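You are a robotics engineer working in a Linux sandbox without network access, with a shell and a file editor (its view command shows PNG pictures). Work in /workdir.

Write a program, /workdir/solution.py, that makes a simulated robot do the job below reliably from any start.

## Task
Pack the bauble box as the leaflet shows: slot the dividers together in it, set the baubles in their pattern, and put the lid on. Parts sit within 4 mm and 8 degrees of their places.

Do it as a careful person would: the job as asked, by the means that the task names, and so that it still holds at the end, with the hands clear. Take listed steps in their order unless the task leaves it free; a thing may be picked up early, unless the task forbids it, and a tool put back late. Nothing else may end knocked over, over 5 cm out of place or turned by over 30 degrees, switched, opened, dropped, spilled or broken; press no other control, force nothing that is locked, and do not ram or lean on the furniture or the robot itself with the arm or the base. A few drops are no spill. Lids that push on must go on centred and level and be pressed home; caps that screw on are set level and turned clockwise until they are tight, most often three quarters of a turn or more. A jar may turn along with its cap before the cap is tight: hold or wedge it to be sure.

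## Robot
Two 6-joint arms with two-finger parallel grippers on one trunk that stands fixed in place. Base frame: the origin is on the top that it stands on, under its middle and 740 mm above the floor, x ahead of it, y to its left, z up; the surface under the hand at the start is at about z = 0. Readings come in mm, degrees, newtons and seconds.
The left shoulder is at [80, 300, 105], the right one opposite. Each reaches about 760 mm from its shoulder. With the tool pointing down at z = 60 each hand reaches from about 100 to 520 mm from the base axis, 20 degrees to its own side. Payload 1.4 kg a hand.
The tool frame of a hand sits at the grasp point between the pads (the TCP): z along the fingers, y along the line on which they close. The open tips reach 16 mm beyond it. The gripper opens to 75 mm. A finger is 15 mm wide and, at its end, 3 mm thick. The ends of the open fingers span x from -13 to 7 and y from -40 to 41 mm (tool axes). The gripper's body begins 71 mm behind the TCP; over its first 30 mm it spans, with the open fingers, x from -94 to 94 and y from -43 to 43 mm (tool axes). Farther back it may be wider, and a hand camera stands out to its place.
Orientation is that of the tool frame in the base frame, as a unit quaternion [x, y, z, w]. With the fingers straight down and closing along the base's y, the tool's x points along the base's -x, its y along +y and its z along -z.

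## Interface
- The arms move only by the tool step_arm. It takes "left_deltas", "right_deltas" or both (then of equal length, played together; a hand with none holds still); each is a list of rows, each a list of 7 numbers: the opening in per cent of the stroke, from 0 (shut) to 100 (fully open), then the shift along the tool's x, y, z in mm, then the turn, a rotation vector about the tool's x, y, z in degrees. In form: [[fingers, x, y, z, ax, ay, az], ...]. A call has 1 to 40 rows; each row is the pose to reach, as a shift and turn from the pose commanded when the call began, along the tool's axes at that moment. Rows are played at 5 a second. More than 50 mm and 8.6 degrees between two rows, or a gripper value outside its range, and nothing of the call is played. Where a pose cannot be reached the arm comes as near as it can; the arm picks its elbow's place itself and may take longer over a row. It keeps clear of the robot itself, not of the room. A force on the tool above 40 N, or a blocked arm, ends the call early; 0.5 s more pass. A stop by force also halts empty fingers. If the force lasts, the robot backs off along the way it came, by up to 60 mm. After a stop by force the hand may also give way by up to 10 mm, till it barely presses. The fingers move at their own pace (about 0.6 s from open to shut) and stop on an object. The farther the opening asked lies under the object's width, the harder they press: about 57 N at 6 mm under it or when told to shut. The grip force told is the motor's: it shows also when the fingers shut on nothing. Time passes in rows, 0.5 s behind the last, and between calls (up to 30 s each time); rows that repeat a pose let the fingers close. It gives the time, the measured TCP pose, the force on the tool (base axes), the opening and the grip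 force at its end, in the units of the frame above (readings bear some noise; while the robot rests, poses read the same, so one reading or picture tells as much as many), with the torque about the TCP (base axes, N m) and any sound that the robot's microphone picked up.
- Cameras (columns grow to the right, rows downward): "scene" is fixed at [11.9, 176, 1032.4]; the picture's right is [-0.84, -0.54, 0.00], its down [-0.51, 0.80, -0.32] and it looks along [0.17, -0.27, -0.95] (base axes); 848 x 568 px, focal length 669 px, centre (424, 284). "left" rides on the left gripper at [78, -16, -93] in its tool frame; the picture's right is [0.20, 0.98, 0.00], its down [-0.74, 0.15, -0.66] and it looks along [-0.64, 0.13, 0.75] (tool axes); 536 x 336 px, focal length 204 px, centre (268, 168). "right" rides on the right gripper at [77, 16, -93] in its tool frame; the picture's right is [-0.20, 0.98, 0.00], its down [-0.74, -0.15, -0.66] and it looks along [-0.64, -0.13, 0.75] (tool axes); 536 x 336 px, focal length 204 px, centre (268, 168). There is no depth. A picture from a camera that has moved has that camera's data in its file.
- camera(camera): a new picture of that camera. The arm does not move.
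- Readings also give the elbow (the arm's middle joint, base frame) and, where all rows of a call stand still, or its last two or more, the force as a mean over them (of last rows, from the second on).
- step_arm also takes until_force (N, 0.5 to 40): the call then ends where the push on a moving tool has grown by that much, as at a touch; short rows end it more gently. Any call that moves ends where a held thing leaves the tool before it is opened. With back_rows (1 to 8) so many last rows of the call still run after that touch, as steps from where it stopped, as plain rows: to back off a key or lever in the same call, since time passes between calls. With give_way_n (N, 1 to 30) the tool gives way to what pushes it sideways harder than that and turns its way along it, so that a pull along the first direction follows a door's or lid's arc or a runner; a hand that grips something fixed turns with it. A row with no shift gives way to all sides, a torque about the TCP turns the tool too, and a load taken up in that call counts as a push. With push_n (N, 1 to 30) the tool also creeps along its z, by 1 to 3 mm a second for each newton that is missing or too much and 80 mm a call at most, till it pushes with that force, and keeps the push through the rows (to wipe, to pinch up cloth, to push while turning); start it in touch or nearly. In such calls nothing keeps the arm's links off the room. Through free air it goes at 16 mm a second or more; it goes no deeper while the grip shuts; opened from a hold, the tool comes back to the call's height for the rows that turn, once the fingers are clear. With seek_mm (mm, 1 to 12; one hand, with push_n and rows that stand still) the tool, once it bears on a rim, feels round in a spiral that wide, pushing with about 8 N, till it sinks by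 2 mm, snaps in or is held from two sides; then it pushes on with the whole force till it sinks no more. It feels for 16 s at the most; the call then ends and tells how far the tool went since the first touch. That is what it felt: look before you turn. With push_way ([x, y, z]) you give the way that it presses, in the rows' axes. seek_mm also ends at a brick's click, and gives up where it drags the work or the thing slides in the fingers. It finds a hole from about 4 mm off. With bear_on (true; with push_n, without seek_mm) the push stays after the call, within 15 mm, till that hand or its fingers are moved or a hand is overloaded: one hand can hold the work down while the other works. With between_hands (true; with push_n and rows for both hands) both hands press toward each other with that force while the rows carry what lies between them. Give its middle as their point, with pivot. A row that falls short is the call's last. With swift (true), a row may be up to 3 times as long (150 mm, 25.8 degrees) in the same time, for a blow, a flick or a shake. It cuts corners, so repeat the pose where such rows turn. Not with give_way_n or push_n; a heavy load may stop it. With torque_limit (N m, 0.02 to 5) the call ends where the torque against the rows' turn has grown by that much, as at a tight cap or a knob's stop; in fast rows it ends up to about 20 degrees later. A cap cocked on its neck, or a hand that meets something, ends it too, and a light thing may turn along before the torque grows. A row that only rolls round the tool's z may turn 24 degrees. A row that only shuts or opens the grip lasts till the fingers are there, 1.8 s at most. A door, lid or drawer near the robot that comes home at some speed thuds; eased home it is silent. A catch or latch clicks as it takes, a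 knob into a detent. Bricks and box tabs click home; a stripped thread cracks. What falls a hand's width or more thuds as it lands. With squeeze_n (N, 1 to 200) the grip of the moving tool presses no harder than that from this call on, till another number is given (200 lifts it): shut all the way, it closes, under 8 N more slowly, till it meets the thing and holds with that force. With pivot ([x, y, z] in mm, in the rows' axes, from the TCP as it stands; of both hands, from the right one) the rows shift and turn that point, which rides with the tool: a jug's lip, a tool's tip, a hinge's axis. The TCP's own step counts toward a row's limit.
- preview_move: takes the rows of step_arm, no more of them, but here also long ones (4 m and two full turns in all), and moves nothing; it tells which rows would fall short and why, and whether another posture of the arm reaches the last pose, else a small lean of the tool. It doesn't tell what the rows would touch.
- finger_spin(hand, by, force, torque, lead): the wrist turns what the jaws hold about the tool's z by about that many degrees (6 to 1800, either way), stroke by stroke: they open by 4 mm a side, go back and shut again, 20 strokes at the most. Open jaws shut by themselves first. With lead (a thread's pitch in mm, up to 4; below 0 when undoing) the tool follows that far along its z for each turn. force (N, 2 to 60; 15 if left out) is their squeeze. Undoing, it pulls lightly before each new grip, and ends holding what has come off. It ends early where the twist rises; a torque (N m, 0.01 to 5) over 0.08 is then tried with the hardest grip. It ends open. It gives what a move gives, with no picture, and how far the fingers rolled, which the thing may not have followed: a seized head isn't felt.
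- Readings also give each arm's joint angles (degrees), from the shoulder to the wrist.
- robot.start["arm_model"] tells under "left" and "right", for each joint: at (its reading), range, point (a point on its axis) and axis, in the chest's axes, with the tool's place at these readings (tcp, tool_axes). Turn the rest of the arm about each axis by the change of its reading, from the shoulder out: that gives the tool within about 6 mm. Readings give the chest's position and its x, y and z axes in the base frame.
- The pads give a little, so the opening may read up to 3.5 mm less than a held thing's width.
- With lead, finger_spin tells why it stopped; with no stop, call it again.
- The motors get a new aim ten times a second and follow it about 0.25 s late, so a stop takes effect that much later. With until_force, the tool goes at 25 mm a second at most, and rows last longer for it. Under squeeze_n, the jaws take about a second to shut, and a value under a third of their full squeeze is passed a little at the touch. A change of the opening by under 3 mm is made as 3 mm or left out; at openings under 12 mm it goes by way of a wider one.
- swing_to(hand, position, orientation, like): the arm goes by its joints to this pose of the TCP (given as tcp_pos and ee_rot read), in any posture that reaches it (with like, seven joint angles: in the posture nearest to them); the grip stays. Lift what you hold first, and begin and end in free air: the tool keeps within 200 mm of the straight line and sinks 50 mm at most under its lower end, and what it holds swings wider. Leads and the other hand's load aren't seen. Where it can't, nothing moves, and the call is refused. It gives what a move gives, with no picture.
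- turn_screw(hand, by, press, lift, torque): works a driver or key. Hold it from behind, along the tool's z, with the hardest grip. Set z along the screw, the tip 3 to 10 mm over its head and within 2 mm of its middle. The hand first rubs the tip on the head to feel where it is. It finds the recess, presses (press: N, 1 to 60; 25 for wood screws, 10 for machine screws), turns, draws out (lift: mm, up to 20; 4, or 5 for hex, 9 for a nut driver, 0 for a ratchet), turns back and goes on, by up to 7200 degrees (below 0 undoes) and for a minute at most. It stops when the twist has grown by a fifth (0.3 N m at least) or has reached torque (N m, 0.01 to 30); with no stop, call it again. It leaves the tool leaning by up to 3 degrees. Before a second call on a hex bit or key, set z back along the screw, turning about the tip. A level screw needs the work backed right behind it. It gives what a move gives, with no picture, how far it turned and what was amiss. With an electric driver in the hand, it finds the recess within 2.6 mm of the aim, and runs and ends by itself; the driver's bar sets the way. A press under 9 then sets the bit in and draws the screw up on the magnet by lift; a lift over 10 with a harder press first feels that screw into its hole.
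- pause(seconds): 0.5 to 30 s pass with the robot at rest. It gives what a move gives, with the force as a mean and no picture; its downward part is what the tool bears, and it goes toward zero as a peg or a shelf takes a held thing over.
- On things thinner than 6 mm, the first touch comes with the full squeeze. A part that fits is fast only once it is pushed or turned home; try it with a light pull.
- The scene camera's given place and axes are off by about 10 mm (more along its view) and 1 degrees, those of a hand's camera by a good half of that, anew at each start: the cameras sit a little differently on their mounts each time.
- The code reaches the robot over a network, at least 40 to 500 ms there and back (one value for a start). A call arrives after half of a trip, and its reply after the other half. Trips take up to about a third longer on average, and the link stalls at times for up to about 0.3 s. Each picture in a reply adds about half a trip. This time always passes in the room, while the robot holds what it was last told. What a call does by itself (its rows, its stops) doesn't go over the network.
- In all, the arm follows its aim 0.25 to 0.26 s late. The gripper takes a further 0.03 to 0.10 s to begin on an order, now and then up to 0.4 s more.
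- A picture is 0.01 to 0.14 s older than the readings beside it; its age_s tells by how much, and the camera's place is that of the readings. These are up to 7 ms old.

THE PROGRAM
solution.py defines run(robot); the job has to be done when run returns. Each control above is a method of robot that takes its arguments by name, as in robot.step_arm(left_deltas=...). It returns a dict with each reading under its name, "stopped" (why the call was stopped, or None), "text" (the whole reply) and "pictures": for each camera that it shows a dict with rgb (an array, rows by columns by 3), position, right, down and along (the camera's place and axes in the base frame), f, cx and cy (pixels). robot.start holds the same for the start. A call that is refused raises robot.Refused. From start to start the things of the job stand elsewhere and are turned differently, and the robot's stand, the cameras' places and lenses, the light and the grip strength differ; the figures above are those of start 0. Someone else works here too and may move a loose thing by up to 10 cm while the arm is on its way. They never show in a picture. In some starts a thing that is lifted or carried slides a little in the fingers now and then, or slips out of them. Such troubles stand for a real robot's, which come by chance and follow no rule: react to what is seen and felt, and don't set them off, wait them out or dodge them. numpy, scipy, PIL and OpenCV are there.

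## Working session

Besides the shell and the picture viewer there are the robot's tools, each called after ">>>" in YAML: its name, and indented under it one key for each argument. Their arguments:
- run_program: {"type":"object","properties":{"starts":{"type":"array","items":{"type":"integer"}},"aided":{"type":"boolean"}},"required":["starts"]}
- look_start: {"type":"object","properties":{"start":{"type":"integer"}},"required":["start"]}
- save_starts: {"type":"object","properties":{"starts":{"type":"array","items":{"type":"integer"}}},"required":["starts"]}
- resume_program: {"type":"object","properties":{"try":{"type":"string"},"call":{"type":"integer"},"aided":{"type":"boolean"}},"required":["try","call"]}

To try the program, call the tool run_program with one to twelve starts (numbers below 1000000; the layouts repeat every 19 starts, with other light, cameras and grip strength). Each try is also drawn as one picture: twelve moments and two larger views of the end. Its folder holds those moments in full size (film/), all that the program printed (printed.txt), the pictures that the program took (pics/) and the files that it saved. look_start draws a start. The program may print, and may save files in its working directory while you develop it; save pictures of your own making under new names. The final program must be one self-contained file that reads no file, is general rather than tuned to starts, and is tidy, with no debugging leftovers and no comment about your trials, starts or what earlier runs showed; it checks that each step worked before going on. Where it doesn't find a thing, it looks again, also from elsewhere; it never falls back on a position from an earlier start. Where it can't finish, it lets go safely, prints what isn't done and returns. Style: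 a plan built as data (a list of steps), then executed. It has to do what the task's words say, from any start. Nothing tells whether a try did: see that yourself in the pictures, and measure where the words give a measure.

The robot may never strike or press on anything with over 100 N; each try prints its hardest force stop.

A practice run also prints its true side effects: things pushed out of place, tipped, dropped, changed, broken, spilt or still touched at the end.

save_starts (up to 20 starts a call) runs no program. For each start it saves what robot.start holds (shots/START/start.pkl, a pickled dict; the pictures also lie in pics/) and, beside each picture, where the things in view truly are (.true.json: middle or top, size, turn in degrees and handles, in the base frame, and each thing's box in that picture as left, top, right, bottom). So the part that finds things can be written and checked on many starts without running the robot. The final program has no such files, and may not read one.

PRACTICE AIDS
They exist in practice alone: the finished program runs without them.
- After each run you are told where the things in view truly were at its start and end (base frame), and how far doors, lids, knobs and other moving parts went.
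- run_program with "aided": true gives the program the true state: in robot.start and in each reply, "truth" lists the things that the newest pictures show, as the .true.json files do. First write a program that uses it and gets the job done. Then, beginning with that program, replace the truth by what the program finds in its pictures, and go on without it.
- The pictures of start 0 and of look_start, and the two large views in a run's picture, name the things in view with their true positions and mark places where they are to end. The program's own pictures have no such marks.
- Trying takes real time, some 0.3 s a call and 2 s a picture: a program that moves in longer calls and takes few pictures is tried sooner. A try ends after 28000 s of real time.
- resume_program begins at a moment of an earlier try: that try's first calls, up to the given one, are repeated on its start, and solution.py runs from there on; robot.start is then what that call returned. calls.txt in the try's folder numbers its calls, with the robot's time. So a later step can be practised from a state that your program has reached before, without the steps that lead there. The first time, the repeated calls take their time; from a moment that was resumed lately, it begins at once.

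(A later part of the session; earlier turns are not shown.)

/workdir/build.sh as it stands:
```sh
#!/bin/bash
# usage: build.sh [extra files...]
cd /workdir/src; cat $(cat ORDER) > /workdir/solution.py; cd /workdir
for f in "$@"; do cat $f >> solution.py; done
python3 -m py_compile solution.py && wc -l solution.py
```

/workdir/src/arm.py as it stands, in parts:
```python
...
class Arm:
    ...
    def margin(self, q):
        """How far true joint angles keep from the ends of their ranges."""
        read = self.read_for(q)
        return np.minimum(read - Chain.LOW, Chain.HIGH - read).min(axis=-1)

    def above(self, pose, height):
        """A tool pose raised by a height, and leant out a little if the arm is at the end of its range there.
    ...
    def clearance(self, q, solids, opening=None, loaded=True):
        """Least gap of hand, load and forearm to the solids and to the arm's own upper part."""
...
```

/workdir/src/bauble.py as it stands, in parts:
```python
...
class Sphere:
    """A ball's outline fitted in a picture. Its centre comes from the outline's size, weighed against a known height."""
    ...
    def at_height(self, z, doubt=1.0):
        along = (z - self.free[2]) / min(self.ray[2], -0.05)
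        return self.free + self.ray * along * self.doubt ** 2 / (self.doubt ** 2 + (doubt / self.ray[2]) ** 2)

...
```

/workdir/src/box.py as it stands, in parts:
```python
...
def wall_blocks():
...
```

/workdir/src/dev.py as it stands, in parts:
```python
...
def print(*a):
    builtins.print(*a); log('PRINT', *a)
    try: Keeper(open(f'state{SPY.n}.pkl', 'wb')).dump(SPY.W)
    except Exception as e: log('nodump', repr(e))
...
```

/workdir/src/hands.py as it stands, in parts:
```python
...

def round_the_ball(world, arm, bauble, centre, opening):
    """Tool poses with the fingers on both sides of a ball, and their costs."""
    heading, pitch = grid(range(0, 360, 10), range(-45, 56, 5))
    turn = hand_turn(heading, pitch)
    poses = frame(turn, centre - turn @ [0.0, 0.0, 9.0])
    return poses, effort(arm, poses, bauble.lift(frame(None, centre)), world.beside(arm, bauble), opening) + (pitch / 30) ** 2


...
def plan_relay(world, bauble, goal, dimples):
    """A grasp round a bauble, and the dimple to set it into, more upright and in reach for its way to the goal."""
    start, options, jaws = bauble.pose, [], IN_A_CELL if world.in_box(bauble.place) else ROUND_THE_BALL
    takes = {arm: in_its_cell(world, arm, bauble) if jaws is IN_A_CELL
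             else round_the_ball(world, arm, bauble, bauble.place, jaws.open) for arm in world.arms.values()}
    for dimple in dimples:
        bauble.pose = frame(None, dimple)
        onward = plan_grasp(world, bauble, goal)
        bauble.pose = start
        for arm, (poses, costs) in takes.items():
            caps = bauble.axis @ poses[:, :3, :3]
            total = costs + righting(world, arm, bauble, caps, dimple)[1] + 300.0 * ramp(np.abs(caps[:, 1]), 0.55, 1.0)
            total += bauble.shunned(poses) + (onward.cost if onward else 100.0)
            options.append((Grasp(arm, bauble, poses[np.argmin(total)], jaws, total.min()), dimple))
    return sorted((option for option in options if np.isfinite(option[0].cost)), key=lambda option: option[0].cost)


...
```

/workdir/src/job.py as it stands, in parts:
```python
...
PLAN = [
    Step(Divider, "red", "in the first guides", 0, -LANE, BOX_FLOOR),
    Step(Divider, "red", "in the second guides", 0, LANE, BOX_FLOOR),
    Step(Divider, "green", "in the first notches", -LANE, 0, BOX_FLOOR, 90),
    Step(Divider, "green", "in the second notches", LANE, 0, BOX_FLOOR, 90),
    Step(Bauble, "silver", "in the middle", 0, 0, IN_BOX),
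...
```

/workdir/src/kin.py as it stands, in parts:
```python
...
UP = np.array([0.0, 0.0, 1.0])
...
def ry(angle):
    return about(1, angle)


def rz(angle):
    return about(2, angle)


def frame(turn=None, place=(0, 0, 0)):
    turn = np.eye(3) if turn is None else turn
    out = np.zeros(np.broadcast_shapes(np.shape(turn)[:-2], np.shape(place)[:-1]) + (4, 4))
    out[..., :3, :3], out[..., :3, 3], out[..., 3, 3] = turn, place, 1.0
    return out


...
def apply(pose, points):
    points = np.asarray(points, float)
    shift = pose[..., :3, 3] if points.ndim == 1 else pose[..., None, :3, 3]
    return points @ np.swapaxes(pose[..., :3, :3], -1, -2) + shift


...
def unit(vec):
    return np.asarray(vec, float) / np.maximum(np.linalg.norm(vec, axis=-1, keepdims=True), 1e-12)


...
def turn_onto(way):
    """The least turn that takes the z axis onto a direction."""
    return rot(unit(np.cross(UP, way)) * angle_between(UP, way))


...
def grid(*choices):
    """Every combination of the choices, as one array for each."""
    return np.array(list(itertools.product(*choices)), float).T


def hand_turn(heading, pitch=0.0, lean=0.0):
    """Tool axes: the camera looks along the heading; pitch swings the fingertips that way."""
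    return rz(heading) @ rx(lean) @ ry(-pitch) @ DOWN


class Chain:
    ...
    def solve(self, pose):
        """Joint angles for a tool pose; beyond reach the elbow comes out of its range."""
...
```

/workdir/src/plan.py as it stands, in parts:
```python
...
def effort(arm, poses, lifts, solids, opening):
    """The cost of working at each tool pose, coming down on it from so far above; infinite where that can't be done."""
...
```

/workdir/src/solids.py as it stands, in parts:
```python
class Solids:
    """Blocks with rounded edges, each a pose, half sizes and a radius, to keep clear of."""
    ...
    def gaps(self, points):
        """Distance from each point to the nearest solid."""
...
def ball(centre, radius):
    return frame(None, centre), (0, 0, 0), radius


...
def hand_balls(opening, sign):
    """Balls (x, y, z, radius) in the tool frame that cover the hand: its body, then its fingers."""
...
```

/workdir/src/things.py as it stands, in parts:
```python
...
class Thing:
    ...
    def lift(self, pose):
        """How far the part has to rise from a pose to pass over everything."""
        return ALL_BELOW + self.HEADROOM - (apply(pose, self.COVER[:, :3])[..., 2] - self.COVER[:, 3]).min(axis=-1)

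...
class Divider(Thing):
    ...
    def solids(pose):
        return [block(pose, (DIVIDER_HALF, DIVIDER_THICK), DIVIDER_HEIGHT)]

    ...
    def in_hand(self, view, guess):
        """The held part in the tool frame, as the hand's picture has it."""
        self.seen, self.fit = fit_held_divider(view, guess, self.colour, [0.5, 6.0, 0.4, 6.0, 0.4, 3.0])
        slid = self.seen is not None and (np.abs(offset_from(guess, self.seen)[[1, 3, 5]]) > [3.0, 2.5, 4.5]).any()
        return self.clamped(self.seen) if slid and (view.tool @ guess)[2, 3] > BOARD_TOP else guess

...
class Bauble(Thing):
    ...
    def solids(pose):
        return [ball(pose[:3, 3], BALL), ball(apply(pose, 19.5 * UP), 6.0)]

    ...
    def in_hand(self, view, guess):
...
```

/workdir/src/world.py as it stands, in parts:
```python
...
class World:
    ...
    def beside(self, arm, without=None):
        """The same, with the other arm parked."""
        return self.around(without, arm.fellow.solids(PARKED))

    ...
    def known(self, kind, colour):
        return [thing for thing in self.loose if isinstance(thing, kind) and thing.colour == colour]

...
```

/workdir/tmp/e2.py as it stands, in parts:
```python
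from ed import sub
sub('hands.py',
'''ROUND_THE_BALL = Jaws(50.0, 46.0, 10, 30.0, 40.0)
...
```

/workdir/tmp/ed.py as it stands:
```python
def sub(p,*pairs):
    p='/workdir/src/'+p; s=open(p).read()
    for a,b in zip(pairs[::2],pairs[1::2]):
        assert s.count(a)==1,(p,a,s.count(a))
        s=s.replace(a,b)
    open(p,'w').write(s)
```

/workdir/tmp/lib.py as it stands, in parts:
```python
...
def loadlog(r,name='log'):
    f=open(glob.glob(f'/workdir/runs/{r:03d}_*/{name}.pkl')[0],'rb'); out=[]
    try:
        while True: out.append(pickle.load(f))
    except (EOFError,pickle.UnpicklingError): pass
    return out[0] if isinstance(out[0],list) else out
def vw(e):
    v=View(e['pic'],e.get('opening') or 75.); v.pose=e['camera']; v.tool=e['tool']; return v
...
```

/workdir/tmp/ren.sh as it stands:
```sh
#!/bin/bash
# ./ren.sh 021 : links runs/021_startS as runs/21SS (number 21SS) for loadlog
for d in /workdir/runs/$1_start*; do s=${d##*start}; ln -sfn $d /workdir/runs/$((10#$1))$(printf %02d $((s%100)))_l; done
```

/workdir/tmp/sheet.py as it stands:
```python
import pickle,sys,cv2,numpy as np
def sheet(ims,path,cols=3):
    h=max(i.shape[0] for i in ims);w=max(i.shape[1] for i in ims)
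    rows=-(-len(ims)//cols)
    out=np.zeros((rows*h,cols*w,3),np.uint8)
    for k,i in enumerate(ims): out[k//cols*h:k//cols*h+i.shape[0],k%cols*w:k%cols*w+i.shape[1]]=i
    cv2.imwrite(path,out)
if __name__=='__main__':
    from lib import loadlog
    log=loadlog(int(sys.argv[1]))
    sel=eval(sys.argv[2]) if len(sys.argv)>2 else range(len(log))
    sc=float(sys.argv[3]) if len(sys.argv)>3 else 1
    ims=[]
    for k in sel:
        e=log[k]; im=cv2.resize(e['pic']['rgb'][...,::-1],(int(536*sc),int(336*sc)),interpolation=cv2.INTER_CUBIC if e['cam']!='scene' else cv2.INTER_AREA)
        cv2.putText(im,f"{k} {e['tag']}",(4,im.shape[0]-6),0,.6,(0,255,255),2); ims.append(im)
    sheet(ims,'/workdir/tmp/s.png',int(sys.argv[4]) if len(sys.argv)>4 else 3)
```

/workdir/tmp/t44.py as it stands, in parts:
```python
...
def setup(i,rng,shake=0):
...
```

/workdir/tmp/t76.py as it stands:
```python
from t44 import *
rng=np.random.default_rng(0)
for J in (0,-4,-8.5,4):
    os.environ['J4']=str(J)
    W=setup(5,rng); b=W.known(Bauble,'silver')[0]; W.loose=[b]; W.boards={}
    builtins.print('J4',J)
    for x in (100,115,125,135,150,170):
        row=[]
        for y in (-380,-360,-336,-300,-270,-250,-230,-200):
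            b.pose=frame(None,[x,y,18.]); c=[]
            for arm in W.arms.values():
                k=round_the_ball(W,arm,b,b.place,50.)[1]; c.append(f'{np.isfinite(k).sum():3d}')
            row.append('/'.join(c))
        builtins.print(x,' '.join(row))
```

```bash
cd /workdir/tmp && cat > t77.py <<'E'
from t44 import *
rng=np.random.default_rng(0)
for J in (0,-8.5,5):
    os.environ['J4']=str(J)
    W=setup(5,rng); b=W.known(Bauble,'silver')[0]; arm=W.arms['right']
    builtins.print('J4',J,b.place,[ (t.name,t.place) for t in W.loose if np.linalg.norm(t.place-b.place)<120], W.boards['green'][:2,3])
    poses,k=round_the_ball(W,arm,b,b.place,50.); H,P=grid(range(0, 360, 10), range(-45, 56, 5))
    builtins.print([(int(h),int(p),round(c)) for h,p,c in zip(H,P,k) if np.isfinite(c)])
    L=b.lift(b.pose)
    q=np.array([arm.chain.solve(arm.above(poses,s*L*np.ones(len(poses)))) for s in (0,.12,.25,.6,1)])
    m=arm.margin(q); ok0=m[0]>1.5; ok=m.min(0)>1.5
    S=W.beside(arm,b); far=Solids([ball([0,0,-900],1)])
    g=arm.clearance(q[::2],S,50.,False); g2=arm.clearance(q[::2],far,50.,False)
    builtins.print('margin at bottom',ok0.sum(),'all',ok.sum(),'self ok bottom',(ok0&(g2[0]>0)).sum(),'self ok',(ok&(g2.min(0)>0)).sum(),'solid ok bottom',(ok0&(g[0]>0)).sum(),'all',(ok&(g.min(0)>0)).sum())
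    for i in np.nonzero(ok0&(g[0]>0))[0][:40]: builtins.print('   ',H[i],P[i],m[:,i].round(0),g2[:,i].round(0),g[:,i].round(0),q[0,i].round(0))
E
python3 t77.py
```

```text
J4 0 [ 136.71 -334.01   18.45] [('the silver bauble', array([ 136.71, -334.01,   18.45]))] [ 340. -220.]
[(280, -40, 24), (280, -35, 23), (290, -45, 22), (290, -40, 21), (290, -35, 21), (290, -30, 21), (290, -25, 21), (300, -45, 18), (300, -40, 17), (300, -35, 16), (300, -30, 16), (300, -25, 15), (300, -20, 15), (300, -15, 15), (310, -45, 18), (310, -40, 10), (310, -35, 10), (310, -30, 9), (310, -25, 8), (310, -20, 13), (320, -45, 18), (320, -40, 5), (320, -35, 5), (320, -30, 15), (330, -40, 14), (330, -35, 13)]
margin at bottom 478 all 338 self ok bottom 37 self ok 34 solid ok bottom 29 all 26
    280.0 -40.0 [19. 17. 15. 10.  6.] [ 6. 11. 39.] [ 0.  9. 39.] [-60.  12. 138.  69.  78.  16.]
    280.0 -35.0 [20. 18. 16. 11.  6.] [ 2.  5. 33.] [ 0.  5. 33.] [-59.   7. 140.  67.  79.  18.]
    280.0 -30.0 [21. 19. 17. 12.  7.] [ 0. -1. 25.] [ 0. -1. 25.] [-58.   1. 141.  66.  80.  20.]
    280.0 -25.0 [22. 20. 18. 13.  7.] [ 1. -6. 18.] [ 0. -6. 18.] [-57.  -5. 143.  65.  81.  22.]
    290.0 -45.0 [16. 14. 12.  8.  5.] [16. 22. 42.] [ 1. 12. 42.] [-54.  20. 134.  71.  80.  12.]
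    290.0 -40.0 [18. 16. 14. 10.  6.] [13. 19. 38.] [ 1. 12. 38.] [-54.  14. 136.  70.  80.  13.]
    290.0 -35.0 [19. 17. 15. 11.  6.] [ 9. 14. 35.] [ 0. 11. 35.] [-53.   8. 138.  68.  81.  15.]
    290.0 -30.0 [21. 19. 17. 12.  7.] [ 5.  7. 32.] [ 0.  7. 32.] [-52.   3. 140.  67.  82.  16.]
    290.0 -25.0 [22. 20. 18. 13.  8.] [ 3.  1. 25.] [ 0.  1. 25.] [-51.  -3. 142.  66.  83.  18.]
    290.0 -20.0 [23. 21. 19. 13.  8.] [ 4. -3. 18.] [ 0. -3. 18.] [-49.  -9. 144.  65.  84.  20.]
    300.0 -45.0 [15. 13. 12.  8.  4.] [15. 21. 41.] [ 2. 16. 41.] [-48.  21. 132.  72.  82.   9.]
    300.0 -40.0 [17. 15. 13.  9.  5.] [13. 18. 37.] [ 1. 15. 37.] [-47.  16. 134.  70.  82.  10.]
    300.0 -35.0 [19. 17. 15. 10.  6.] [11. 15. 33.] [ 1. 14. 33.] [-47.  10. 136.  69.  83.  12.]
    300.0 -30.0 [20. 18. 16. 12.  7.] [ 9. 13. 30.] [ 1. 13. 30.] [-46.   4. 138.  67.  84.  13.]
    300.0 -25.0 [21. 20. 18. 13.  8.] [ 8.  9. 27.] [ 1.  9. 27.] [-45.  -1. 140.  66.  84.  14.]
    300.0 -20.0 [23. 21. 19. 13.  8.] [ 7.  4. 24.] [ 1.  4. 24.] [-44.  -7. 142.  65.  85.  16.]
    300.0 -15.0 [24. 21. 19. 14.  9.] [ 2.  1. 18.] [ 1.  1. 18.] [-42. -13. 145.  64.  86.  17.]
    310.0 -45.0 [14. 13. 11.  7.  4.] [14. 20. 40.] [ 2. 20. 40.] [-41.  22. 130.  73.  84.   7.]
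    310.0 -40.0 [16. 15. 13.  9.  5.] [11. 16. 35.] [ 3. 16. 35.] [-41.  17. 133.  71.  85.   8.]
    310.0 -35.0 [18. 16. 15. 10.  6.] [ 8. 13. 31.] [ 3. 13. 31.] [-40.  11. 135.  69.  85.   8.]
    310.0 -30.0 [20. 18. 16. 11.  7.] [ 5. 10. 27.] [ 3. 10. 27.] [-40.   5. 137.  68.  85.   9.]
    310.0 -25.0 [21. 19. 17. 12.  8.] [ 3.  7. 23.] [ 3.  7. 23.] [-39.  -0. 139.  66.  86.  10.]
    310.0 -20.0 [22. 21. 18. 13.  8.] [ 2.  5. 20.] [ 2.  5. 20.] [-38.  -6. 142.  65.  87.  11.]
    320.0 -45.0 [14. 12. 11.  7.  4.] [12. 18. 38.] [ 2. 18. 38.] [-35.  23. 130.  73.  87.   4.]
    320.0 -40.0 [16. 14. 13.  8.  5.] [ 9. 14. 33.] [ 5. 14. 33.] [-34.  17. 132.  72.  87.   5.]
    320.0 -35.0 [18. 16. 14. 10.  6.] [ 5. 10. 29.] [ 5. 10. 29.] [-34.  12. 134.  70.  87.   5.]
    320.0 -30.0 [19. 18. 16. 11.  7.] [ 1.  6. 24.] [ 1.  6. 24.] [-34.   6. 136.  68.  87.   6.]
    330.0 -40.0 [16. 14. 12.  8.  5.] [ 6. 12. 32.] [ 2. 12. 32.] [-28.  18. 131.  72.  89.   2.]
    330.0 -35.0 [17. 16. 14. 10.  6.] [ 2.  7. 27.] [ 2.  7. 27.] [-28.  12. 134.  70.  89.   2.]
J4 -8.5 [ 133.82 -338.34   18.45] [('the silver bauble', array([ 133.82, -338.34,   18.45]))] [ 340. -220.]
[(310, -25, 26)]
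margin at bottom 495 all 205 self ok bottom 28 self ok 3 solid ok bottom 12 all 1
    310.0 -45.0 [ 4.  3.  2. -0. -1.] [16. 20. 39.] [ 1. 17. 39.] [-36.  26. 124.  75.  80.  11.]
    310.0 -40.0 [7. 5. 4. 1. 0.] [13. 18. 34.] [ 0. 16. 34.] [-35.  21. 126.  73.  81.  12.]
    310.0 -35.0 [9. 7. 6. 2. 1.] [ 9. 14. 29.] [ 0. 14. 29.] [-35.  16. 129.  70.  82.  13.]
    310.0 -30.0 [11.  9.  8.  4.  1.] [ 6. 11. 26.] [ 0. 11. 26.] [-34.  11. 131.  68.  83.  14.]
    310.0 -25.0 [13. 12. 10.  5.  2.] [ 2.  7. 23.] [ 0.  7. 23.] [-33.   5. 134.  66.  83.  16.]
    320.0 -45.0 [ 3.  2.  1. -1. -2.] [13. 18. 37.] [ 2. 18. 37.] [-30.  27. 122.  76.  83.   8.]
    320.0 -40.0 [ 6.  4.  3.  1. -0.] [ 9. 15. 31.] [ 3. 15. 31.] [-30.  22. 125.  73.  84.   8.]
    320.0 -35.0 [8. 7. 5. 2. 1.] [ 5. 10. 26.] [ 3. 10. 26.] [-29.  17. 127.  71.  84.   9.]
    320.0 -30.0 [10.  9.  7.  3.  1.] [ 0.  6. 22.] [ 0.  6. 22.] [-29.  12. 130.  69.  85.  10.]
    330.0 -45.0 [ 2.  2.  1. -1. -2.] [10. 15. 35.] [ 2. 15. 35.] [-24.  28. 121.  77.  86.   4.]
    330.0 -40.0 [ 5.  4.  3.  1. -1.] [ 6. 11. 28.] [ 6. 11. 28.] [-24.  23. 124.  74.  86.   5.]
    330.0 -35.0 [7. 6. 5. 2. 0.] [ 1.  6. 22.] [ 1.  6. 22.] [-24.  18. 126.  72.  87.   5.]
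J4 5 [ 135.99 -333.57   18.45] [('the silver bauble', array([ 135.99, -333.57,   18.45]))] [ 340. -220.]
[(290, -45, 23), (300, -45, 18), (300, -40, 18), (300, -35, 18), (310, -45, 15), (310, -40, 11), (320, -45, 15)]
margin at bottom 464 all 372 self ok bottom 28 self ok 26 solid ok bottom 7 all 7
    290.0 -45.0 [22. 20. 18. 13. 10.] [ 9. 14. 37.] [ 0. 12. 37.] [-59.  18. 136.  71.  83.   8.]
    300.0 -45.0 [21. 19. 18. 13. 10.] [ 7. 14. 37.] [ 1. 14. 37.] [-52.  19. 135.  71.  85.   6.]
    300.0 -40.0 [23. 21. 19. 14. 10.] [ 4. 10. 32.] [ 1. 10. 32.] [-52.  13. 137.  70.  85.   7.]
    300.0 -35.0 [24. 22. 20. 15. 11.] [ 2.  6. 27.] [ 1.  6. 27.] [-51.   8. 139.  69.  86.   8.]
    310.0 -45.0 [21. 19. 17. 13. 10.] [ 6. 12. 36.] [ 2. 12. 36.] [-45.  20. 134.  72.  87.   4.]
    310.0 -40.0 [22. 21. 19. 14. 10.] [ 2.  8. 30.] [ 2.  8. 30.] [-45.  14. 136.  70.  87.   5.]
    320.0 -45.0 [21. 19. 17. 13.  9.] [ 4. 11. 35.] [ 2. 11. 35.] [-38.  20. 134.  72.  89.   2.]
```

```bash
cd /workdir/tmp && cat > t78.py <<'E'
from lib import *
rows=[]
for run in [2219,2220,2225,2227,2229,2232,2234,2235,2236,2237,2102,2103,2104,2105,2106,2107,2109,2111]:
    L=loadlog(run)
    for i,e in enumerate(L[:-1]):
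        n=L[i+1]
        if not(e['tag'].endswith('pick') and not e['held'] and n['tag'].endswith('pick') and n['held'] and 'bauble' in n['held'][0]): continue
        col=n['held'][0].split()[1]
        def tru(e,p):
            T=[t for t in e['truth'] if t['name']==col+' bauble']; return min(T,key=lambda t:np.linalg.norm(t['centre']-p))
        v1=vw(n); g=Bauble(col,frame(),1.).in_hand(v1,n['held'][1]); held=apply(v1.tool,g[:3,3])
        t1=tru(n,held); t0=tru(e,held)
        if t0['tilt']>3 or t1['tilt']>8: continue
        herr=held+[0,0,3]-t1['centre']; c=np.array(t0['centre'])-[0,0,3.]
        v=vw(e); s=Sphere(v,c,col,0.3); z=min((18,30,34,22),key=lambda z:abs(z-c[2]))
        fw=unit(s.ray*[1,1,0]); A=np.array([fw,np.cross(UP,fw),UP])
        reach=np.linalg.norm(c[:2]-[60,300 if e['cam']=='left' else -300])
        rows.append((run,e['cam'][0],col[0],reach,s.doubt,A@herr,{d:A@(s.at_height(z,d)-c-herr) for d in (0.01,0.5,1,1.5,2,3,100)}))
for d in rows[0][6]:
    X=np.array([r[6][d] for r in rows]); print(d,'mean',X.mean(0),'sd',X.std(0),'worst',np.sort(np.abs(X[:,0]))[-4:])
for c in 'rgs':
    X=np.array([r[6][100] for r in rows if r[2]==c]); print(c,len(X),X.mean(0),X.std(0))
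for lo,hi in ((0,250),(250,350),(350,450),(450,600)):
    R=[r for r in rows if lo<=r[3]<hi]; print(lo,len(R),'herr',np.mean([r[5] for r in R],0),np.std([r[5] for r in R],0),*[f'{d}: {np.mean([r[6][d][0] for r in R]):.1f}+-{np.std([r[6][d][0] for r in R]):.1f}' for d in (0.01,1,2,100)])
print(np.mean([r[4] for r in rows]))
E
python3 t78.py
```

```text
0.01 mean [ 0.57 -0.1  -0.52] sd [0.87 0.61 0.69] worst [2.84 2.86 2.9  3.7 ]
0.5 mean [ 0.58 -0.1  -0.54] sd [0.85 0.61 0.64] worst [2.52 2.9  2.97 3.77]
1 mean [ 0.63 -0.1  -0.6 ] sd [0.83 0.61 0.56] worst [2.79 3.04 3.18 3.94]
1.5 mean [ 0.68 -0.1  -0.67] sd [0.85 0.61 0.55] worst [3.13 3.19 3.47 4.11]
2 mean [ 0.72 -0.1  -0.73] sd [0.89 0.61 0.63] worst [3.31 3.43 3.81 4.26]
3 mean [ 0.78 -0.1  -0.82] sd [1.   0.61 0.83] worst [3.48 3.85 4.45 4.46]
100 mean [ 0.89 -0.1  -0.97] sd [1.28 0.61 1.32] worst [3.71 4.55 4.75 6.44]
r 69 [ 1.15 -0.11 -1.28] [1.44 0.61 1.46]
g 69 [ 0.84 -0.12 -0.91] [0.77 0.57 0.84]
s 19 [ 0.13  0.   -0.03] [1.76 0.7  1.68]
0 17 herr [-0.52 -0.33  0.47] [0.78 0.67 0.28] 0.01: 0.6+-0.9 1: 0.7+-0.9 2: 0.7+-1.0 100: 0.6+-1.5
250 43 herr [-0.2   0.05  0.35] [0.73 1.07 0.71] 0.01: 0.6+-0.7 1: 0.6+-0.6 2: 0.7+-0.6 100: 0.9+-1.0
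350 55 herr [0.36 0.67 0.53] [1.09 1.17 0.64] 0.01: 0.5+-0.8 1: 0.6+-0.8 2: 0.7+-0.9 100: 0.9+-1.1
450 42 herr [0.46 0.68 0.68] [1.32 1.52 0.81] 0.01: 0.6+-1.0 1: 0.7+-1.0 2: 0.8+-1.1 100: 1.0+-1.6
2.574756224205105
```

```bash
cd /workdir/tmp && cat > e3.py <<'E'
from ed import sub
sub('hands.py',
'''def round_the_ball(world, arm, bauble, centre, opening):
    """Tool poses with the fingers on both sides of a ball, and their costs."""
    heading, pitch = grid(range(0, 360, 10), range(-45, 56, 5))
    turn = hand_turn(heading, pitch)
    poses = frame(turn, centre - turn @ [0.0, 0.0, 9.0])
    return poses, effort(arm, poses, bauble.lift(frame(None, centre)), world.beside(arm, bauble), opening) + (pitch / 30) ** 2
''','''def round_the_ball(world, arm, bauble, centre, opening, depths=(9.0,)):
    """Tool poses with the fingers on both sides of a ball, so far beyond the TCP, and their costs."""
    heading, pitch, depth = grid(range(0, 360, 10), range(-45, 56, 5), depths)
    turn = hand_turn(heading, pitch)
    poses = frame(turn, centre - turn[..., 2] * depth[:, None])
    costs = effort(arm, poses, bauble.lift(frame(None, centre)), world.beside(arm, bauble), opening)
    return poses, costs + (pitch / 30) ** 2 + 2.0 * (depth - min(depths))
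''',
'''bauble.place, jaws.open) for arm''','''bauble.place, jaws.open, (9.0, 13.0)) for arm''')
E
python3 e3.py; python3 t76.py 2>&1 | head -0; sed -i 's/b.place,50.)/b.place,50.,(9.,13.))/' t76.py; python3 t76.py;  for s in 0 1 2; do J4=-8.5 python3 t44.py "[5]" $s; done; cd ..; ./build.sh src/dev.py; sed -n 360,368p runs/022_start20/calls.txt | cut -c1-150
```

```text
J4 0
100   0/  0   0/  0   0/  0   0/  0   0/  0   0/  0   0/  0   0/  0
115   0/  9   0/  0   0/  0   0/  0   0/  2   0/  4   0/ 11  13/ 91
125   0/ 52   0/ 12   0/  5   0/  5   0/ 32   0/ 50   0/ 69  29/171
135   0/120   0/ 61   0/ 48   0/ 44   0/ 60   0/ 90   4/126  57/316
150   0/296   0/198   0/124   0/ 94   0/117   6/164  22/246  80/429
170   0/489   0/352   0/275   0/228   0/262  12/320  47/399 100/602
J4 -4
100   0/  0   0/  0   0/  0   0/  0   0/  0   0/  0   0/  0   1/  0
115   0/ 10   0/  0   0/  0   0/  0   0/  1   0/  6   0/ 13  32/ 90
125   0/ 56   0/ 12   0/  2   0/  5   0/ 37   0/ 59   3/ 81  57/169
135   0/129   0/ 83   0/ 42   0/ 40   0/ 63  13/ 93  32/133  89/348
150   0/279   0/205   0/142   0/ 99   1/138  19/190  53/263 101/519
170   0/504   0/370   0/288   0/248  10/293  33/362  60/510 179/589
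J4 -8.5
100   0/  0   0/  0   0/  0   0/  0   0/  0   0/  0   0/  0   2/  0
115   0/  1   0/  0   0/  0   0/  0   0/  0   0/  1   0/  3  29/ 49
125   0/ 18   0/  0   0/  0   0/  0   0/  5   2/ 16   6/ 34  52/ 97
135   0/ 71   0/ 23   0/  4   0/  5   0/ 15  14/ 32  43/ 62  93/219
150   0/235   0/139   0/ 63   0/ 34   3/ 59  25/103  57/180 138/388
170   0/507   0/365   0/250   0/199  14/236  42/294  83/427 219/538
J4 4
100   0/  0   0/  0   0/  0   0/  0   0/  0   0/  0   0/  0   0/  0
115   0/  7   0/  0   0/  0   0/  0   0/  0   0/  4   0/ 12   1/100
125   0/ 49   0/  4   0/  0   0/  0   0/ 12   0/ 47   0/ 74   9/175
135   0/114   0/ 38   0/ 21   0/ 18   0/ 43   0/ 81   0/140  33/323
150   0/293   0/190   0/102   0/ 75   0/ 94   0/148   2/234  53/443
170   0/480   0/331   0/246   0/196   0/236   6/290  26/381  81/626
5 [352.  47.] rL8 rL9 gR12 gR15 ~sR285 ~sR16 sR1 gR3 gR2 gR1 gR2 rR3 rR1 rR2 rR4 pL4 t 528 pics 93 cpu 7
5 [352.  47.] rL8 rL9 gR12 gR15 ~sR96 ~sR7 sR1 gR3 gR2 gR1 gR2 rR3 rR1 rR2 rR4 pL4 t 534 pics 93 cpu 7
5 [352.  47.] rL8 rL8 gR12 gR15 ~sR271 ~sR20 sR1 gR3 gR2 gR1 gR2 rR2 rR1 rR2 rR4 pL4 t 534 pics 93 cpu 6
2437 solution.py
360 650.7 s camera
361 653.7 s step_arm
362 654.0 s camera
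363 657.2 s step_arm
364 657.6 s camera
365 660.9 s step_arm
366 663.9 s step_arm
367 664.2 s camera
368 670.1 s step_arm
```

>>> resume_program:
  try: "022_start20"
  call: 365
  aided: true

```text
start 20: the program ran to its end; ended at 1029 s after 202 calls; force stops 0; side effects: none; picture: runs/023_start20/film.png
truly, at the start (base frame, mm): bauble box middle [302.0, 149.0, 27.0], turned -137.0 degrees; red divider middle [402.0, 393.0, 26.0], turned -90.0 degrees; red divider middle [450.0, 392.0, 26.0], turned -90.0 degrees; green divider middle [417.0, -105.0, 26.0], turned -92.0 degrees; green divider middle [465.0, -107.0, 26.0], turned -92.0 degrees; silver bauble middle [233.0, -162.0, 33.0], turned -92.0 degrees; gold bauble middle [169.0, -42.0, 21.0], turned -23.0 degrees; gold bauble middle [135.0, -190.0, 21.0], turned -173.0 degrees; gold bauble middle [357.0, -167.0, 33.0], turned -92.0 degrees; gold bauble middle [300.0, -36.0, 33.0], turned -92.0 degrees; red bauble middle [297.0, -100.0, 33.0], turned -92.0 degrees; red bauble middle [362.0, -39.0, 33.0], turned -92.0 degrees; red bauble middle [295.0, -164.0, 33.0], turned -92.0 degrees; red bauble middle [359.0, -103.0, 33.0], turned -92.0 degrees; window lid middle [272.0, 457.0, 37.0], turned -36.0 degrees; parts board middle [330.0, 393.0, 8.0], turned -90.0 degrees
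truly, at the end (base frame, mm): bauble box middle [305.0, 149.0, 27.0], turned -136.0 degrees; red divider middle [320.0, 132.0, 24.0], turned -136.0 degrees; red divider middle [289.0, 166.0, 24.0], turned -136.0 degrees; green divider middle [288.0, 133.0, 24.0], turned -46.0 degrees; green divider middle [321.0, 165.0, 24.0], turned -48.0 degrees; silver bauble middle [303.0, 150.0, 25.0], turned -48.0 degrees; gold bauble middle [270.0, 182.0, 25.0], turned 11.0 degrees; gold bauble middle [336.0, 114.0, 25.0], turned -127.0 degrees; gold bauble middle [271.0, 117.0, 25.0], turned -48.0 degrees; gold bauble middle [337.0, 181.0, 25.0], turned -69.0 degrees; red bauble middle [305.0, 214.0, 25.0], turned -50.0 degrees; red bauble middle [303.0, 83.0, 25.0], turned -78.0 degrees; red bauble middle [369.0, 151.0, 25.0], turned -26.0 degrees; red bauble middle [238.0, 150.0, 25.0], turned -60.0 degrees; window lid middle [304.0, 149.0, 58.0], turned -136.0 degrees; parts board middle [330.0, 393.0, 8.0], turned -90.0 degrees
pink lid on the box: the red bauble in the second corner doesn't sit right
red bauble in the second corner: the fingers don't get down to the red bauble
red bauble in the second corner: the fingers don't get down to the red bauble
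red bauble in the second corner: the fingers don't get down to the red bauble
red bauble in the second corner: the fingers don't get down to the red bauble
Not done: red bauble in the second corner
end t 1029.0 pics 64
```

```bash
cd /workdir && grep -v "sits True" runs/023_start20/dev.txt | cut -c1-220 | sed -n 1,110p
```

```text
 660.9 #0 p0 start keys ['stopped', 'text', 't', 'left_tcp_pos', 'left_ee_rot', 'left_force', 'left_torque', 'left_opening', 'left_grasp_force', 'left_joint angles', 'left_elbow', 'right_tcp_pos', 'right_ee_rot', 'right_
 753.6 #46 p19 resumed with 13 dict_keys(['red', 'green'])
 758.9 #48 p20     box [299.  154.   -0.1] yaw -138.1 tilt 0.1 lanes 1.0 ([302.0, 147.0, 27.0], -138.0)
 762.3 #50 p21     box not seen
 769.5 #53 p22     box [299.7 147.3   0.3] yaw -138.3 tilt 0.1 lanes 1.0 ([302.0, 147.0, 27.0], -138.0)
 775.5 #56 p23     box not seen
 780.8 #59 p24     box not seen
 785.3 #61 p25     box [300.7 148.7  -0. ] yaw -138.3 tilt 0.1 lanes 1.0 ([302.0, 147.0, 27.0], -138.0)
 790.4 #65 p27     box [300.6 149.    0.2] yaw -138.4 tilt 0.0 lanes 1.0 ([302.0, 147.0, 27.0], -138.0)
 798.2 #71 p30     box [300.5 148.5  -0. ] yaw -138.3 tilt 0.4 lanes 1.0 ([302.0, 147.0, 27.0], -138.0)
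 800.8 #73 p31     box [300.1 148.6   0.2] yaw -138.4 tilt 0.1 lanes 1.0 ([302.0, 147.0, 27.0], -138.0)
 804.2 #75 p32     box [300.5 149.1   0. ] yaw -138.4 tilt 0.1 lanes 1.0 ([302.0, 147.0, 27.0], -138.0)
 807.8 #77 p33     box [301.  149.7   0.4] yaw -138.3 tilt 0.3 lanes 1.0 ([302.0, 147.0, 27.0], -138.0)
 807.8 #77 p33   sits False (np.float64(39.13325425208757), np.float64(1.2139939459179996)) SLOT| est-true [-4.6 -0.5  0. ] tilt 0/20
 807.8 #77 p33 STEP pink lid on the box EXC
 807.8 #77 p33 PRINT pink lid on the box: the red bauble in the second corner doesn't sit right
 812.8 #78 p33   recover None
 815.7 #80 p34     refit True [370.5 144.3  22.6] | est-true [-1.5  0.2  0.4] tilt 21/20 raw 21 ev 2.74 True 1.0 0.88 0.81
 815.7 #80 p34   inspect the red bauble True [370.5 144.3  22.6] | est-true [-1.5  0.2  0.4] tilt 21/20
 821.0 #82 p35     dimple [237.4 -34.8  30. ] [236.4 -31.8  30. ]
 825.1 #84 p36     refit True [372.2 144.2  22.3] | est-true [0.3 0.1 0.1] tilt 21/20 raw 21 ev 2.74 True 0.68 0.68 0.83
 829.8 #86 p36       line come_down z 47 miss [-0.5 -0.4  5.1] [ 0.2  0.  -0.1] F [-0.2 -0.7  5.4]
 831.9 #88 p36      down [-0.6 -0.8  4.9]
 837.3 #92 p36       line come_down z 42 miss [ 1.1 -0.6  9.2] [-0.3 -0.4  0.1] F [-1.7 -2.3  8.1]
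 837.3 #92 p36      down [ 1.1 -0.6  9.2]
 837.3 #92 p36   pick EXC left the red bauble cost 27 rel 38 open 33.9 [ 26.7   8.9 112.5  40.5  82.3 -20.2]
 837.3 #92 p36   relay EXC
 837.3 #92 p36 STEP red bauble in the second corner EXC
 837.3 #92 p36 PRINT red bauble in the second corner: the fingers don't get down to the red bauble
 842.7 #94 p36   recover None
 845.6 #96 p37     refit True [374.3 145.5  22.4] | est-true [-1.5  0.5  0.2] tilt 24/24 raw 24 ev 4.66 True 0.9 0.81 0.83
 845.6 #96 p37   inspect the red bauble True [374.3 145.5  22.4] | est-true [-1.5  0.5  0.2] tilt 24/24
 851.4 #98 p38     dimple [237.4 -34.8  30. ] [236.4 -31.8  30. ]
 857.6 #100 p39     refit False [374.3 145.5  22.4] | est-true [-1.5  0.5  0.2] tilt 24/24 raw 24 ev 4.66 False 0.47 0.71 0.44
 864.5 #104 p39      down [ 1.2 -0.6  2.7]
 869.7 #108 p39       line come_down z 43 miss [ 2.6 -1.7  6.6] [-0.8  0.2  0.1] F [ 0.1 -0.5  6.5]
 871.9 #110 p39      down [ 2.6 -1.6  6.4]
 871.9 #110 p39   pick EXC left the red bauble cost 39 rel 21 open 34.2 [  31.6   15.7  104.1   61.7   84.6 -106.7]
 871.9 #110 p39   relay EXC
 871.9 #110 p39 STEP red bauble in the second corner EXC
 871.9 #110 p39 PRINT red bauble in the second corner: the fingers don't get down to the red bauble
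 880.4 #113 p39   recover None
 883.3 #115 p40     refit True [374.  146.8  22.3] | est-true [-1.6  0.8 -0.1] tilt 27/31 raw 27 ev 5.86 True 0.73 0.91 0.86
 883.3 #115 p40   inspect the red bauble True [374.  146.8  22.3] | est-true [-1.6  0.8 -0.1] tilt 27/31
 888.5 #117 p41     dimple [237.4 -34.8  30. ] [236.4 -31.8  30. ]
 891.8 #119 p42     refit True [374.7 147.1  22.6] | est-true [-0.9  1.1  0.2] tilt 27/31 raw 27 ev 5.86 True 0.68 0.71 0.85
 896.5 #121 p42       line come_down z 48 miss [ 0.7 -0.3  3.7] [-0.3  0.1  0.1] F [ 1.6 -1.1  5.1]
 898.6 #123 p42      down [ 0.7 -0.5  3.3]
 903.8 #127 p42       line come_down z 43 miss [ 0.6 -0.7  6.1] [ 0.1  0.1 -0. ] F [-0.4  0.   5.2]
 906.0 #129 p42      down [ 0.7 -0.8  6. ]
 906.0 #129 p42   pick EXC left the red bauble cost 43 rel 44 open 33.3 [ 30.2  14.5 105.5  54.6 108.2  71. ]
 906.0 #129 p42   relay EXC
 906.0 #129 p42 STEP red bauble in the second corner EXC
 906.0 #129 p42 PRINT red bauble in the second corner: the fingers don't get down to the red bauble
 911.1 #131 p42   recover None
 914.0 #133 p43     refit True [371.1 151.9  22.1] | est-true [-0.6  0.9 -0.2] tilt 27/30 raw 27 ev 5.87 True 0.63 0.95 0.86
 914.0 #133 p43   inspect the red bauble True [371.1 151.9  22.1] | est-true [-0.6  0.9 -0.2] tilt 27/30
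 920.3 #135 p44     dimple [237.4 -34.8  30. ] [236.4 -31.8  30. ]
 924.1 #137 p45     refit True [372.8 151.   22.1] | est-true [ 1.2  0.  -0.3] tilt 27/30 raw 27 ev 7.11 True 0.52 0.61 0.85
 928.9 #139 p45       line come_down z 48 miss [ 1.8  0.9 10. ] [-0.8 -0.3 -0.1] F [ 1.9 -0.9  8.4]
 928.9 #139 p45      down [ 1.8  0.9 10. ]
 934.8 #143 p45       line come_down z 43 miss [ 2.4 -0.   5.6] [-0.6 -0.3 -0.1] F [ 1.9 -0.6  6. ]
 936.9 #145 p45      down [ 2.2 -0.2  5.5]
 936.9 #145 p45   pick EXC left the red bauble cost 73 rel 30 open 33.9 [ 29.3  21.5  96.7  57.8  88.  -18.9]
 936.9 #145 p45   relay EXC
 936.9 #145 p45 STEP red bauble in the second corner EXC
 936.9 #145 p45 PRINT red bauble in the second corner: the fingers don't get down to the red bauble
 942.3 #147 p45   recover None
 947.8 #151 p47     box [304.  151.   -0.6] yaw -136.6 tilt 0.1 lanes 1.0 ([305.0, 149.0, 27.0], -136.0)
 950.7 #153 p48     box [304.5 151.2  -0.3] yaw -136.4 tilt 0.3 lanes 1.0 ([305.0, 149.0, 27.0], -136.0)
 950.7 #153 p48   sits False (np.float64(33.17252775349851), np.float64(2.6204350248782453)) SLOT| est-true [ 2.5 -3.2  0. ] tilt 0/31
 950.7 #153 p48 STEP red bauble in the second corner None
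 958.4 #159 p51     box [304.9 151.1  -0.3] yaw -136.4 tilt 0.2 lanes 1.0 ([305.0, 149.0, 27.0], -136.0)
 961.0 #161 p52     box [304.5 151.4  -1.4] yaw -136.7 tilt 0.0 lanes 1.0 ([305.0, 149.0, 27.0], -136.0)
 969.4 #167 p55     box [304.7 151.1  -0.7] yaw -136.4 tilt 0.3 lanes 1.0 ([305.0, 149.0, 27.0], -136.0)
 971.9 #169 p56     box [303.9 151.3  -0.5] yaw -136.5 tilt 0.2 lanes 1.0 ([305.0, 149.0, 27.0], -136.0)
 975.1 #171 p57     box [304.6 151.1  -0.2] yaw -136.6 tilt 0.1 lanes 1.0 ([305.0, 149.0, 27.0], -136.0)
 975.1 #171 p57   sits False (np.float64(33.15156932363265), np.float64(2.809583454091866)) SLOT| est-true [ 2.5 -3.2  0. ] tilt 0/31
 985.1 #177 p60     refit True [273.8 457.5  17.4] | est-true [1.9 0.6 1.4] tilt 0/0 dyaw -0.4 
 985.1 #177 p60   inspect the pink lid True [273.8 457.5  17.4] | est-true [1.9 0.6 1.4] tilt 0/0 dyaw -0.4
 989.5 #179 p61     refit True [274.  457.9  17.3] | est-true [1.9 1.  1.3] tilt 0/0 dyaw -0.8 
 994.5 #181 p61      down [-0.7 -0.6  0.2]
 996.8 #184 p62     held open 22.7 [-1.2  0.  39. ] | est-true [2.  0.9 0.9] tilt 0/0 dyaw -0.8 
1000.3 #185 p62   pick None left the pink lid cost 1 rel 1 open 22.7 [-38.7   7.2  94.7  80.   90.6  14.9]
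1004.0 #187 p63     held open 22.7 [-1.2  0.  39.1] | est-true [-0.4  1.8  1. ] tilt 1/1 dyaw -0.5 
1004.0 #187 p63     box [304.3 151.   -0.2] yaw -136.6 tilt 0.2 lanes 1.0 ([305.0, 149.0, 27.0], -136.0)
1004.0 #187 p63   over True [ 34.7  13.3  87.4  81.3  88.7 -11.5]
1015.2 #194 p63       press [303.3 151.   73.8] after [303.6 151.2  76.2]
1015.2 #194 p63   slide_home True
1021.6 #198 p64     refit True [303.5 151.1  38.4] | est-true [-0.4  2.1  1.4] tilt 0/0 dyaw -0.6 
1021.6 #198 p64 STEP pink lid on the box None
1029.0 #200 p64 PRINT Not done: red bauble in the second corner
```

```bash
cd /workdir/tmp && ./ren.sh 023; cat t66.py; python3 t66.py 2320 84 93; python3 t66.py 2320 102 110;  python3 sheet.py 2320 "[35,36,38,39,41,42]" 1 3
```

```text
from lib import *
run,a,b=map(int,sys.argv[1:4])
M=loadlog(run,'moves')
for n,name,tag,kw,r in M:
    if a<=n<=b:
        side=kw.get('hand') or ('left' if 'left_deltas' in kw else 'right')
        rows=kw.get(side+'_deltas',[[0]*7])
        print(n,f"{r['t']:.1f}",tag[-18:].ljust(18),side[0],len(rows),np.array(rows[-1]).round(1),'tcp',np.array(r[side+'_tcp_pos']),'F',np.array(r[side+'_force']),r[side+'_opening'], np.delete(r[side+'_joint angles'],2) if len(sys.argv)>4 else '')
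85 827.5 pick/come_down     l 5 [45.3  9.4 -2.4 29.   0.3 -0.1 -0.2] tcp [369.2 140.9  79.2] F [-0.6  0.3  0.7] 33.6 
86 829.8 pick/come_down     l 7 [45.3 10.3 -1.7 26.2  0.   0.   0.4] tcp [368.  139.8  55.9] F [-0.2 -0.7  5.4] 33.6 
87 830.9 pick/come_down     l 1 [45.3  0.1  0.5 -0.  -0.2  0.1  0.3] tcp [368.  139.5  55.8] F [ 0.5 -0.7  6.3] 33.6 
88 831.9 pick/come_down     l 1 [45.3 -0.1 -0.3 -0.   0.6 -0.2 -0.4] tcp [368.5 140.5  55.7] F [-0.4 -0.2  6.7] 33.6 
89 833.0 relay/pick         l 1 [ 0.  -5.3 -0.3 -8.8 -0.3 -0.7 -0.1] tcp [369.8 141.5  56.8] F [-0.6 -1.1  0.7] 25.3 
90 834.1 relay/pick         l 1 [0. 0. 0. 0. 0. 0. 0.] tcp [369.7 141.3  56.7] F [0.5 0.2 1.2] 25.0 
91 835.6 relay/pick         l 1 [45.3 -0.6  1.4 -0.8 -0.4 -0.1  0. ] tcp [369.6 140.7  56.8] F [-0.3 -0.1  0.3] 33.9 
92 837.3 pick/come_down     l 4 [45.3  7.9 -1.8 14.2  1.   0.7  0.1] tcp [370.2 140.9  55.1] F [-1.7 -2.3  8.1] 33.9 
93 839.2 recover            l 5 [ 45.3 -22.4   3.2 -48.3  -1.2  -1.6   0.1] tcp [369.4 142.   85.5] F [-0.8 -0.4 -2.3] 33.9 
102 862.4 pick/come_down     l 7 [45.3 -1.9  0.3 28.7 -0.2 -1.   0.4] tcp [373.4 141.4  54.4] F [2.5 0.6 5.4] 33.9 
103 863.4 pick/come_down     l 1 [45.3  3.  -0.2 -3.8 -0.5  0.6  0. ] tcp [374.2 143.3  54.3] F [-2.1 -0.9  3.3] 33.9 
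104 864.5 pick/come_down     l 1 [45.3  0.2 -3.   3.3  1.  -0.3 -0.2] tcp [373.5 143.4  53.9] F [-1.8  0.5  2.1] 33.9 
105 865.6 relay/pick         l 1 [ 0.   0.5  5.3 -8.6 -1.5  0.6 -0.1] tcp [375.5 142.2  55. ] F [ 2.9 -1.4  2.9] 25.6 
106 866.6 relay/pick         l 1 [0. 0. 0. 0. 0. 0. 0.] tcp [375.4 142.1  54.9] F [0.5 0.5 0.8] 25.3 
107 868.2 relay/pick         l 1 [45.3  0.5  2.3 -1.  -0.5  0.3  0.1] tcp [375.4 142.9  54.9] F [-0.1 -0.1  0.5] 34.6 
108 869.7 pick/come_down     l 3 [45.3 -1.9 -5.9 14.7  1.5 -1.2 -0.3] tcp [375.1 142.6  52.9] F [ 0.1 -0.5  6.5] 34.2 
109 870.8 pick/come_down     l 1 [45.3  1.5 -0.5 -0.4  0.1  0.5 -0.1] tcp [375.3 142.6  52.9] F [ 0.9 -0.6  7.6] 34.2 
110 871.9 pick/come_down     l 1 [45.3 -1.3  0.5  0.3 -0.1 -0.4  0.1] tcp [374.9 142.1  52.7] F [-2.2  2.4  5.9] 34.2 
```

View /workdir/tmp/s.png

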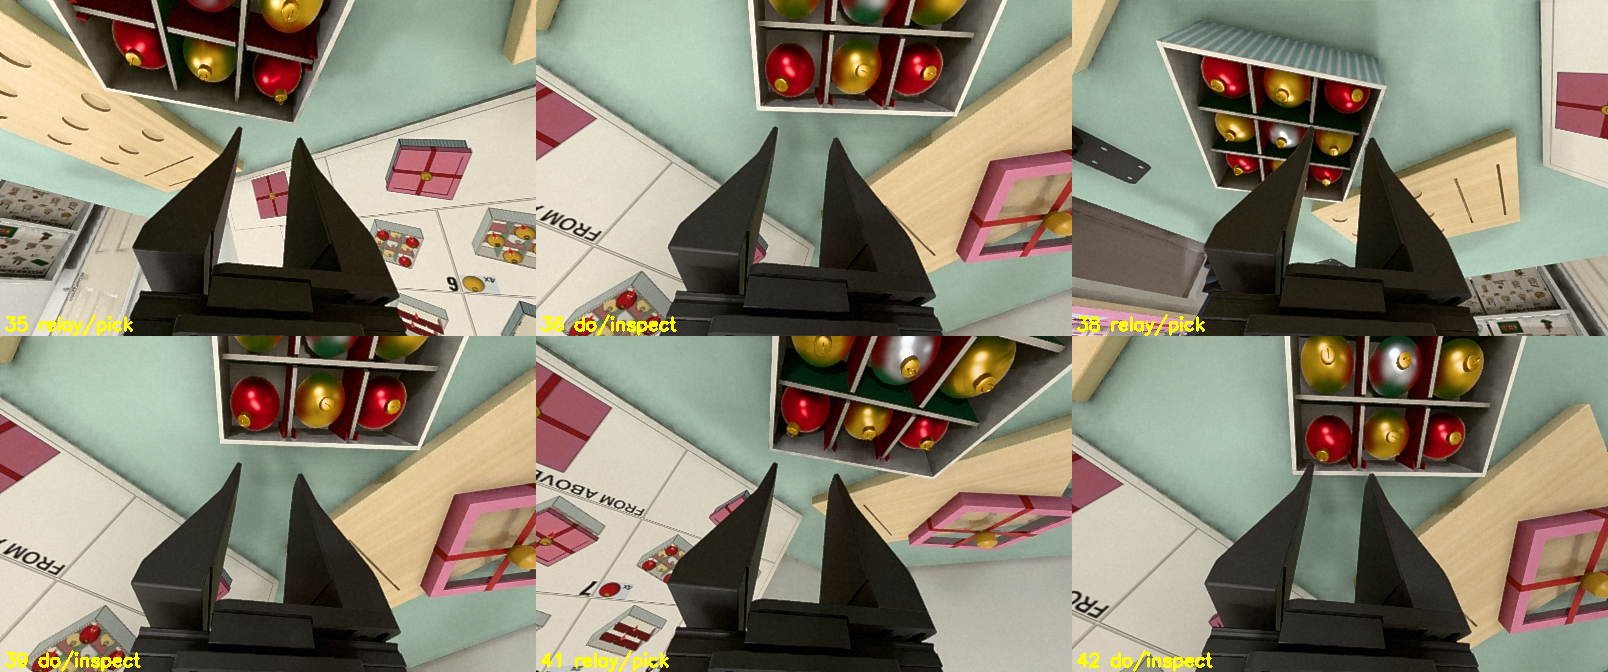

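```bash
cd /workdir/tmp && cat > t79.py <<'E'
from lib import *
rng=np.random.default_rng(0)
items=[(frame(None,(l+h)/2),(h-l)/2,0.) for l,h in np.array(wall_blocks())]
for s in PLAN[:4]: items+=Divider.solids(s.place)
S=Solids(items)
def holds(pitch):
    back=np.interp(pitch,[-45,-35,-22,-10,10,22,35,45,55],[-2,-3.2,-4.2,-4.8,4.8,4.2,3.2,2.0,0.6]); turn=hand_turn(0*pitch,pitch)
    corner=np.where(pitch[:,None]>0,[5.7,0,16],[-4.5,0,16])
    return frame(turn,np.c_[-back,0*back,17.3+0*back]-(turn@corner[...,None])[...,0])
for name,P in (('pos',np.arange(10,56,5.)),('all',np.r_[np.arange(-45,-9,5.),np.arange(10,56,5.)])):
  H=holds(P)
  for opening in (22,16,14):
    B=hand_balls(opening,1); out=[]
    for cell in ((47,47),(47,0),(0,0)):
        res=[]
        for az in range(0,360,15):
            d=rz(az)[:,0]; roll=min(4/np.abs(d).max(),18*np.radians(29)); tilt=max(np.degrees(roll/18),float(os.environ.get('T',0)))
            pose=frame(turn_onto(rz(az)@ry(tilt)@UP),np.r_[cell,22.]+roll*d)
            T=(pose@Bauble.SAME[:,None]@H).reshape(-1,4,4); ok=(np.abs(T[:,2,1])<.35)&(T[:,2,2]<-.7)
            g=(S.gaps(apply(T[ok],B[:,:3]))-B[:,3]).min(-1); res.append(g.max())
        out.append(np.array(res))
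    print(name,opening,*[f'min {r.min():.1f} share>0 {(r>0).mean():.2f} |' for r in out])
E
python3 t79.py; T=22 python3 t79.py; T=30 python3 t79.py
```

```text
pos 22 min -0.6 share>0 0.88 | min -0.3 share>0 0.92 | min 0.2 share>0 1.00 |
pos 16 min 1.7 share>0 1.00 | min 1.9 share>0 1.00 | min 2.3 share>0 1.00 |
pos 14 min 2.5 share>0 1.00 | min 2.6 share>0 1.00 | min 3.1 share>0 1.00 |
all 22 min -0.3 share>0 0.88 | min -0.1 share>0 0.92 | min 0.2 share>0 1.00 |
all 16 min 2.0 share>0 1.00 | min 2.1 share>0 1.00 | min 2.3 share>0 1.00 |
all 14 min 2.7 share>0 1.00 | min 2.9 share>0 1.00 | min 3.1 share>0 1.00 |
pos 22 min -2.1 share>0 0.67 | min -1.5 share>0 0.75 | min -0.7 share>0 0.83 |
pos 16 min 0.2 share>0 1.00 | min 0.7 share>0 1.00 | min 1.3 share>0 1.00 |
pos 14 min 0.9 share>0 1.00 | min 1.6 share>0 1.00 | min 2.0 share>0 1.00 |
all 22 min -1.3 share>0 0.83 | min -1.1 share>0 0.83 | min -0.7 share>0 0.83 |
all 16 min 0.9 share>0 1.00 | min 1.1 share>0 1.00 | min 1.3 share>0 1.00 |
all 14 min 1.7 share>0 1.00 | min 1.8 share>0 1.00 | min 2.0 share>0 1.00 |
pos 22 min -2.3 share>0 0.25 | min -2.2 share>0 0.38 | min -2.2 share>0 0.50 |
pos 16 min -2.3 share>0 0.50 | min -1.3 share>0 0.71 | min -0.6 share>0 0.83 |
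pos 14 min -2.0 share>0 0.62 | min -0.5 share>0 0.79 | min 0.1 share>0 1.00 |
all 22 min -2.2 share>0 0.50 | min -2.2 share>0 0.50 | min -2.2 share>0 0.50 |
all 16 min -1.3 share>0 0.75 | min -1.0 share>0 0.83 | min -0.6 share>0 0.83 |
all 14 min -0.5 share>0 0.88 | min -0.2 share>0 0.92 | min 0.1 share>0 1.00 |
```

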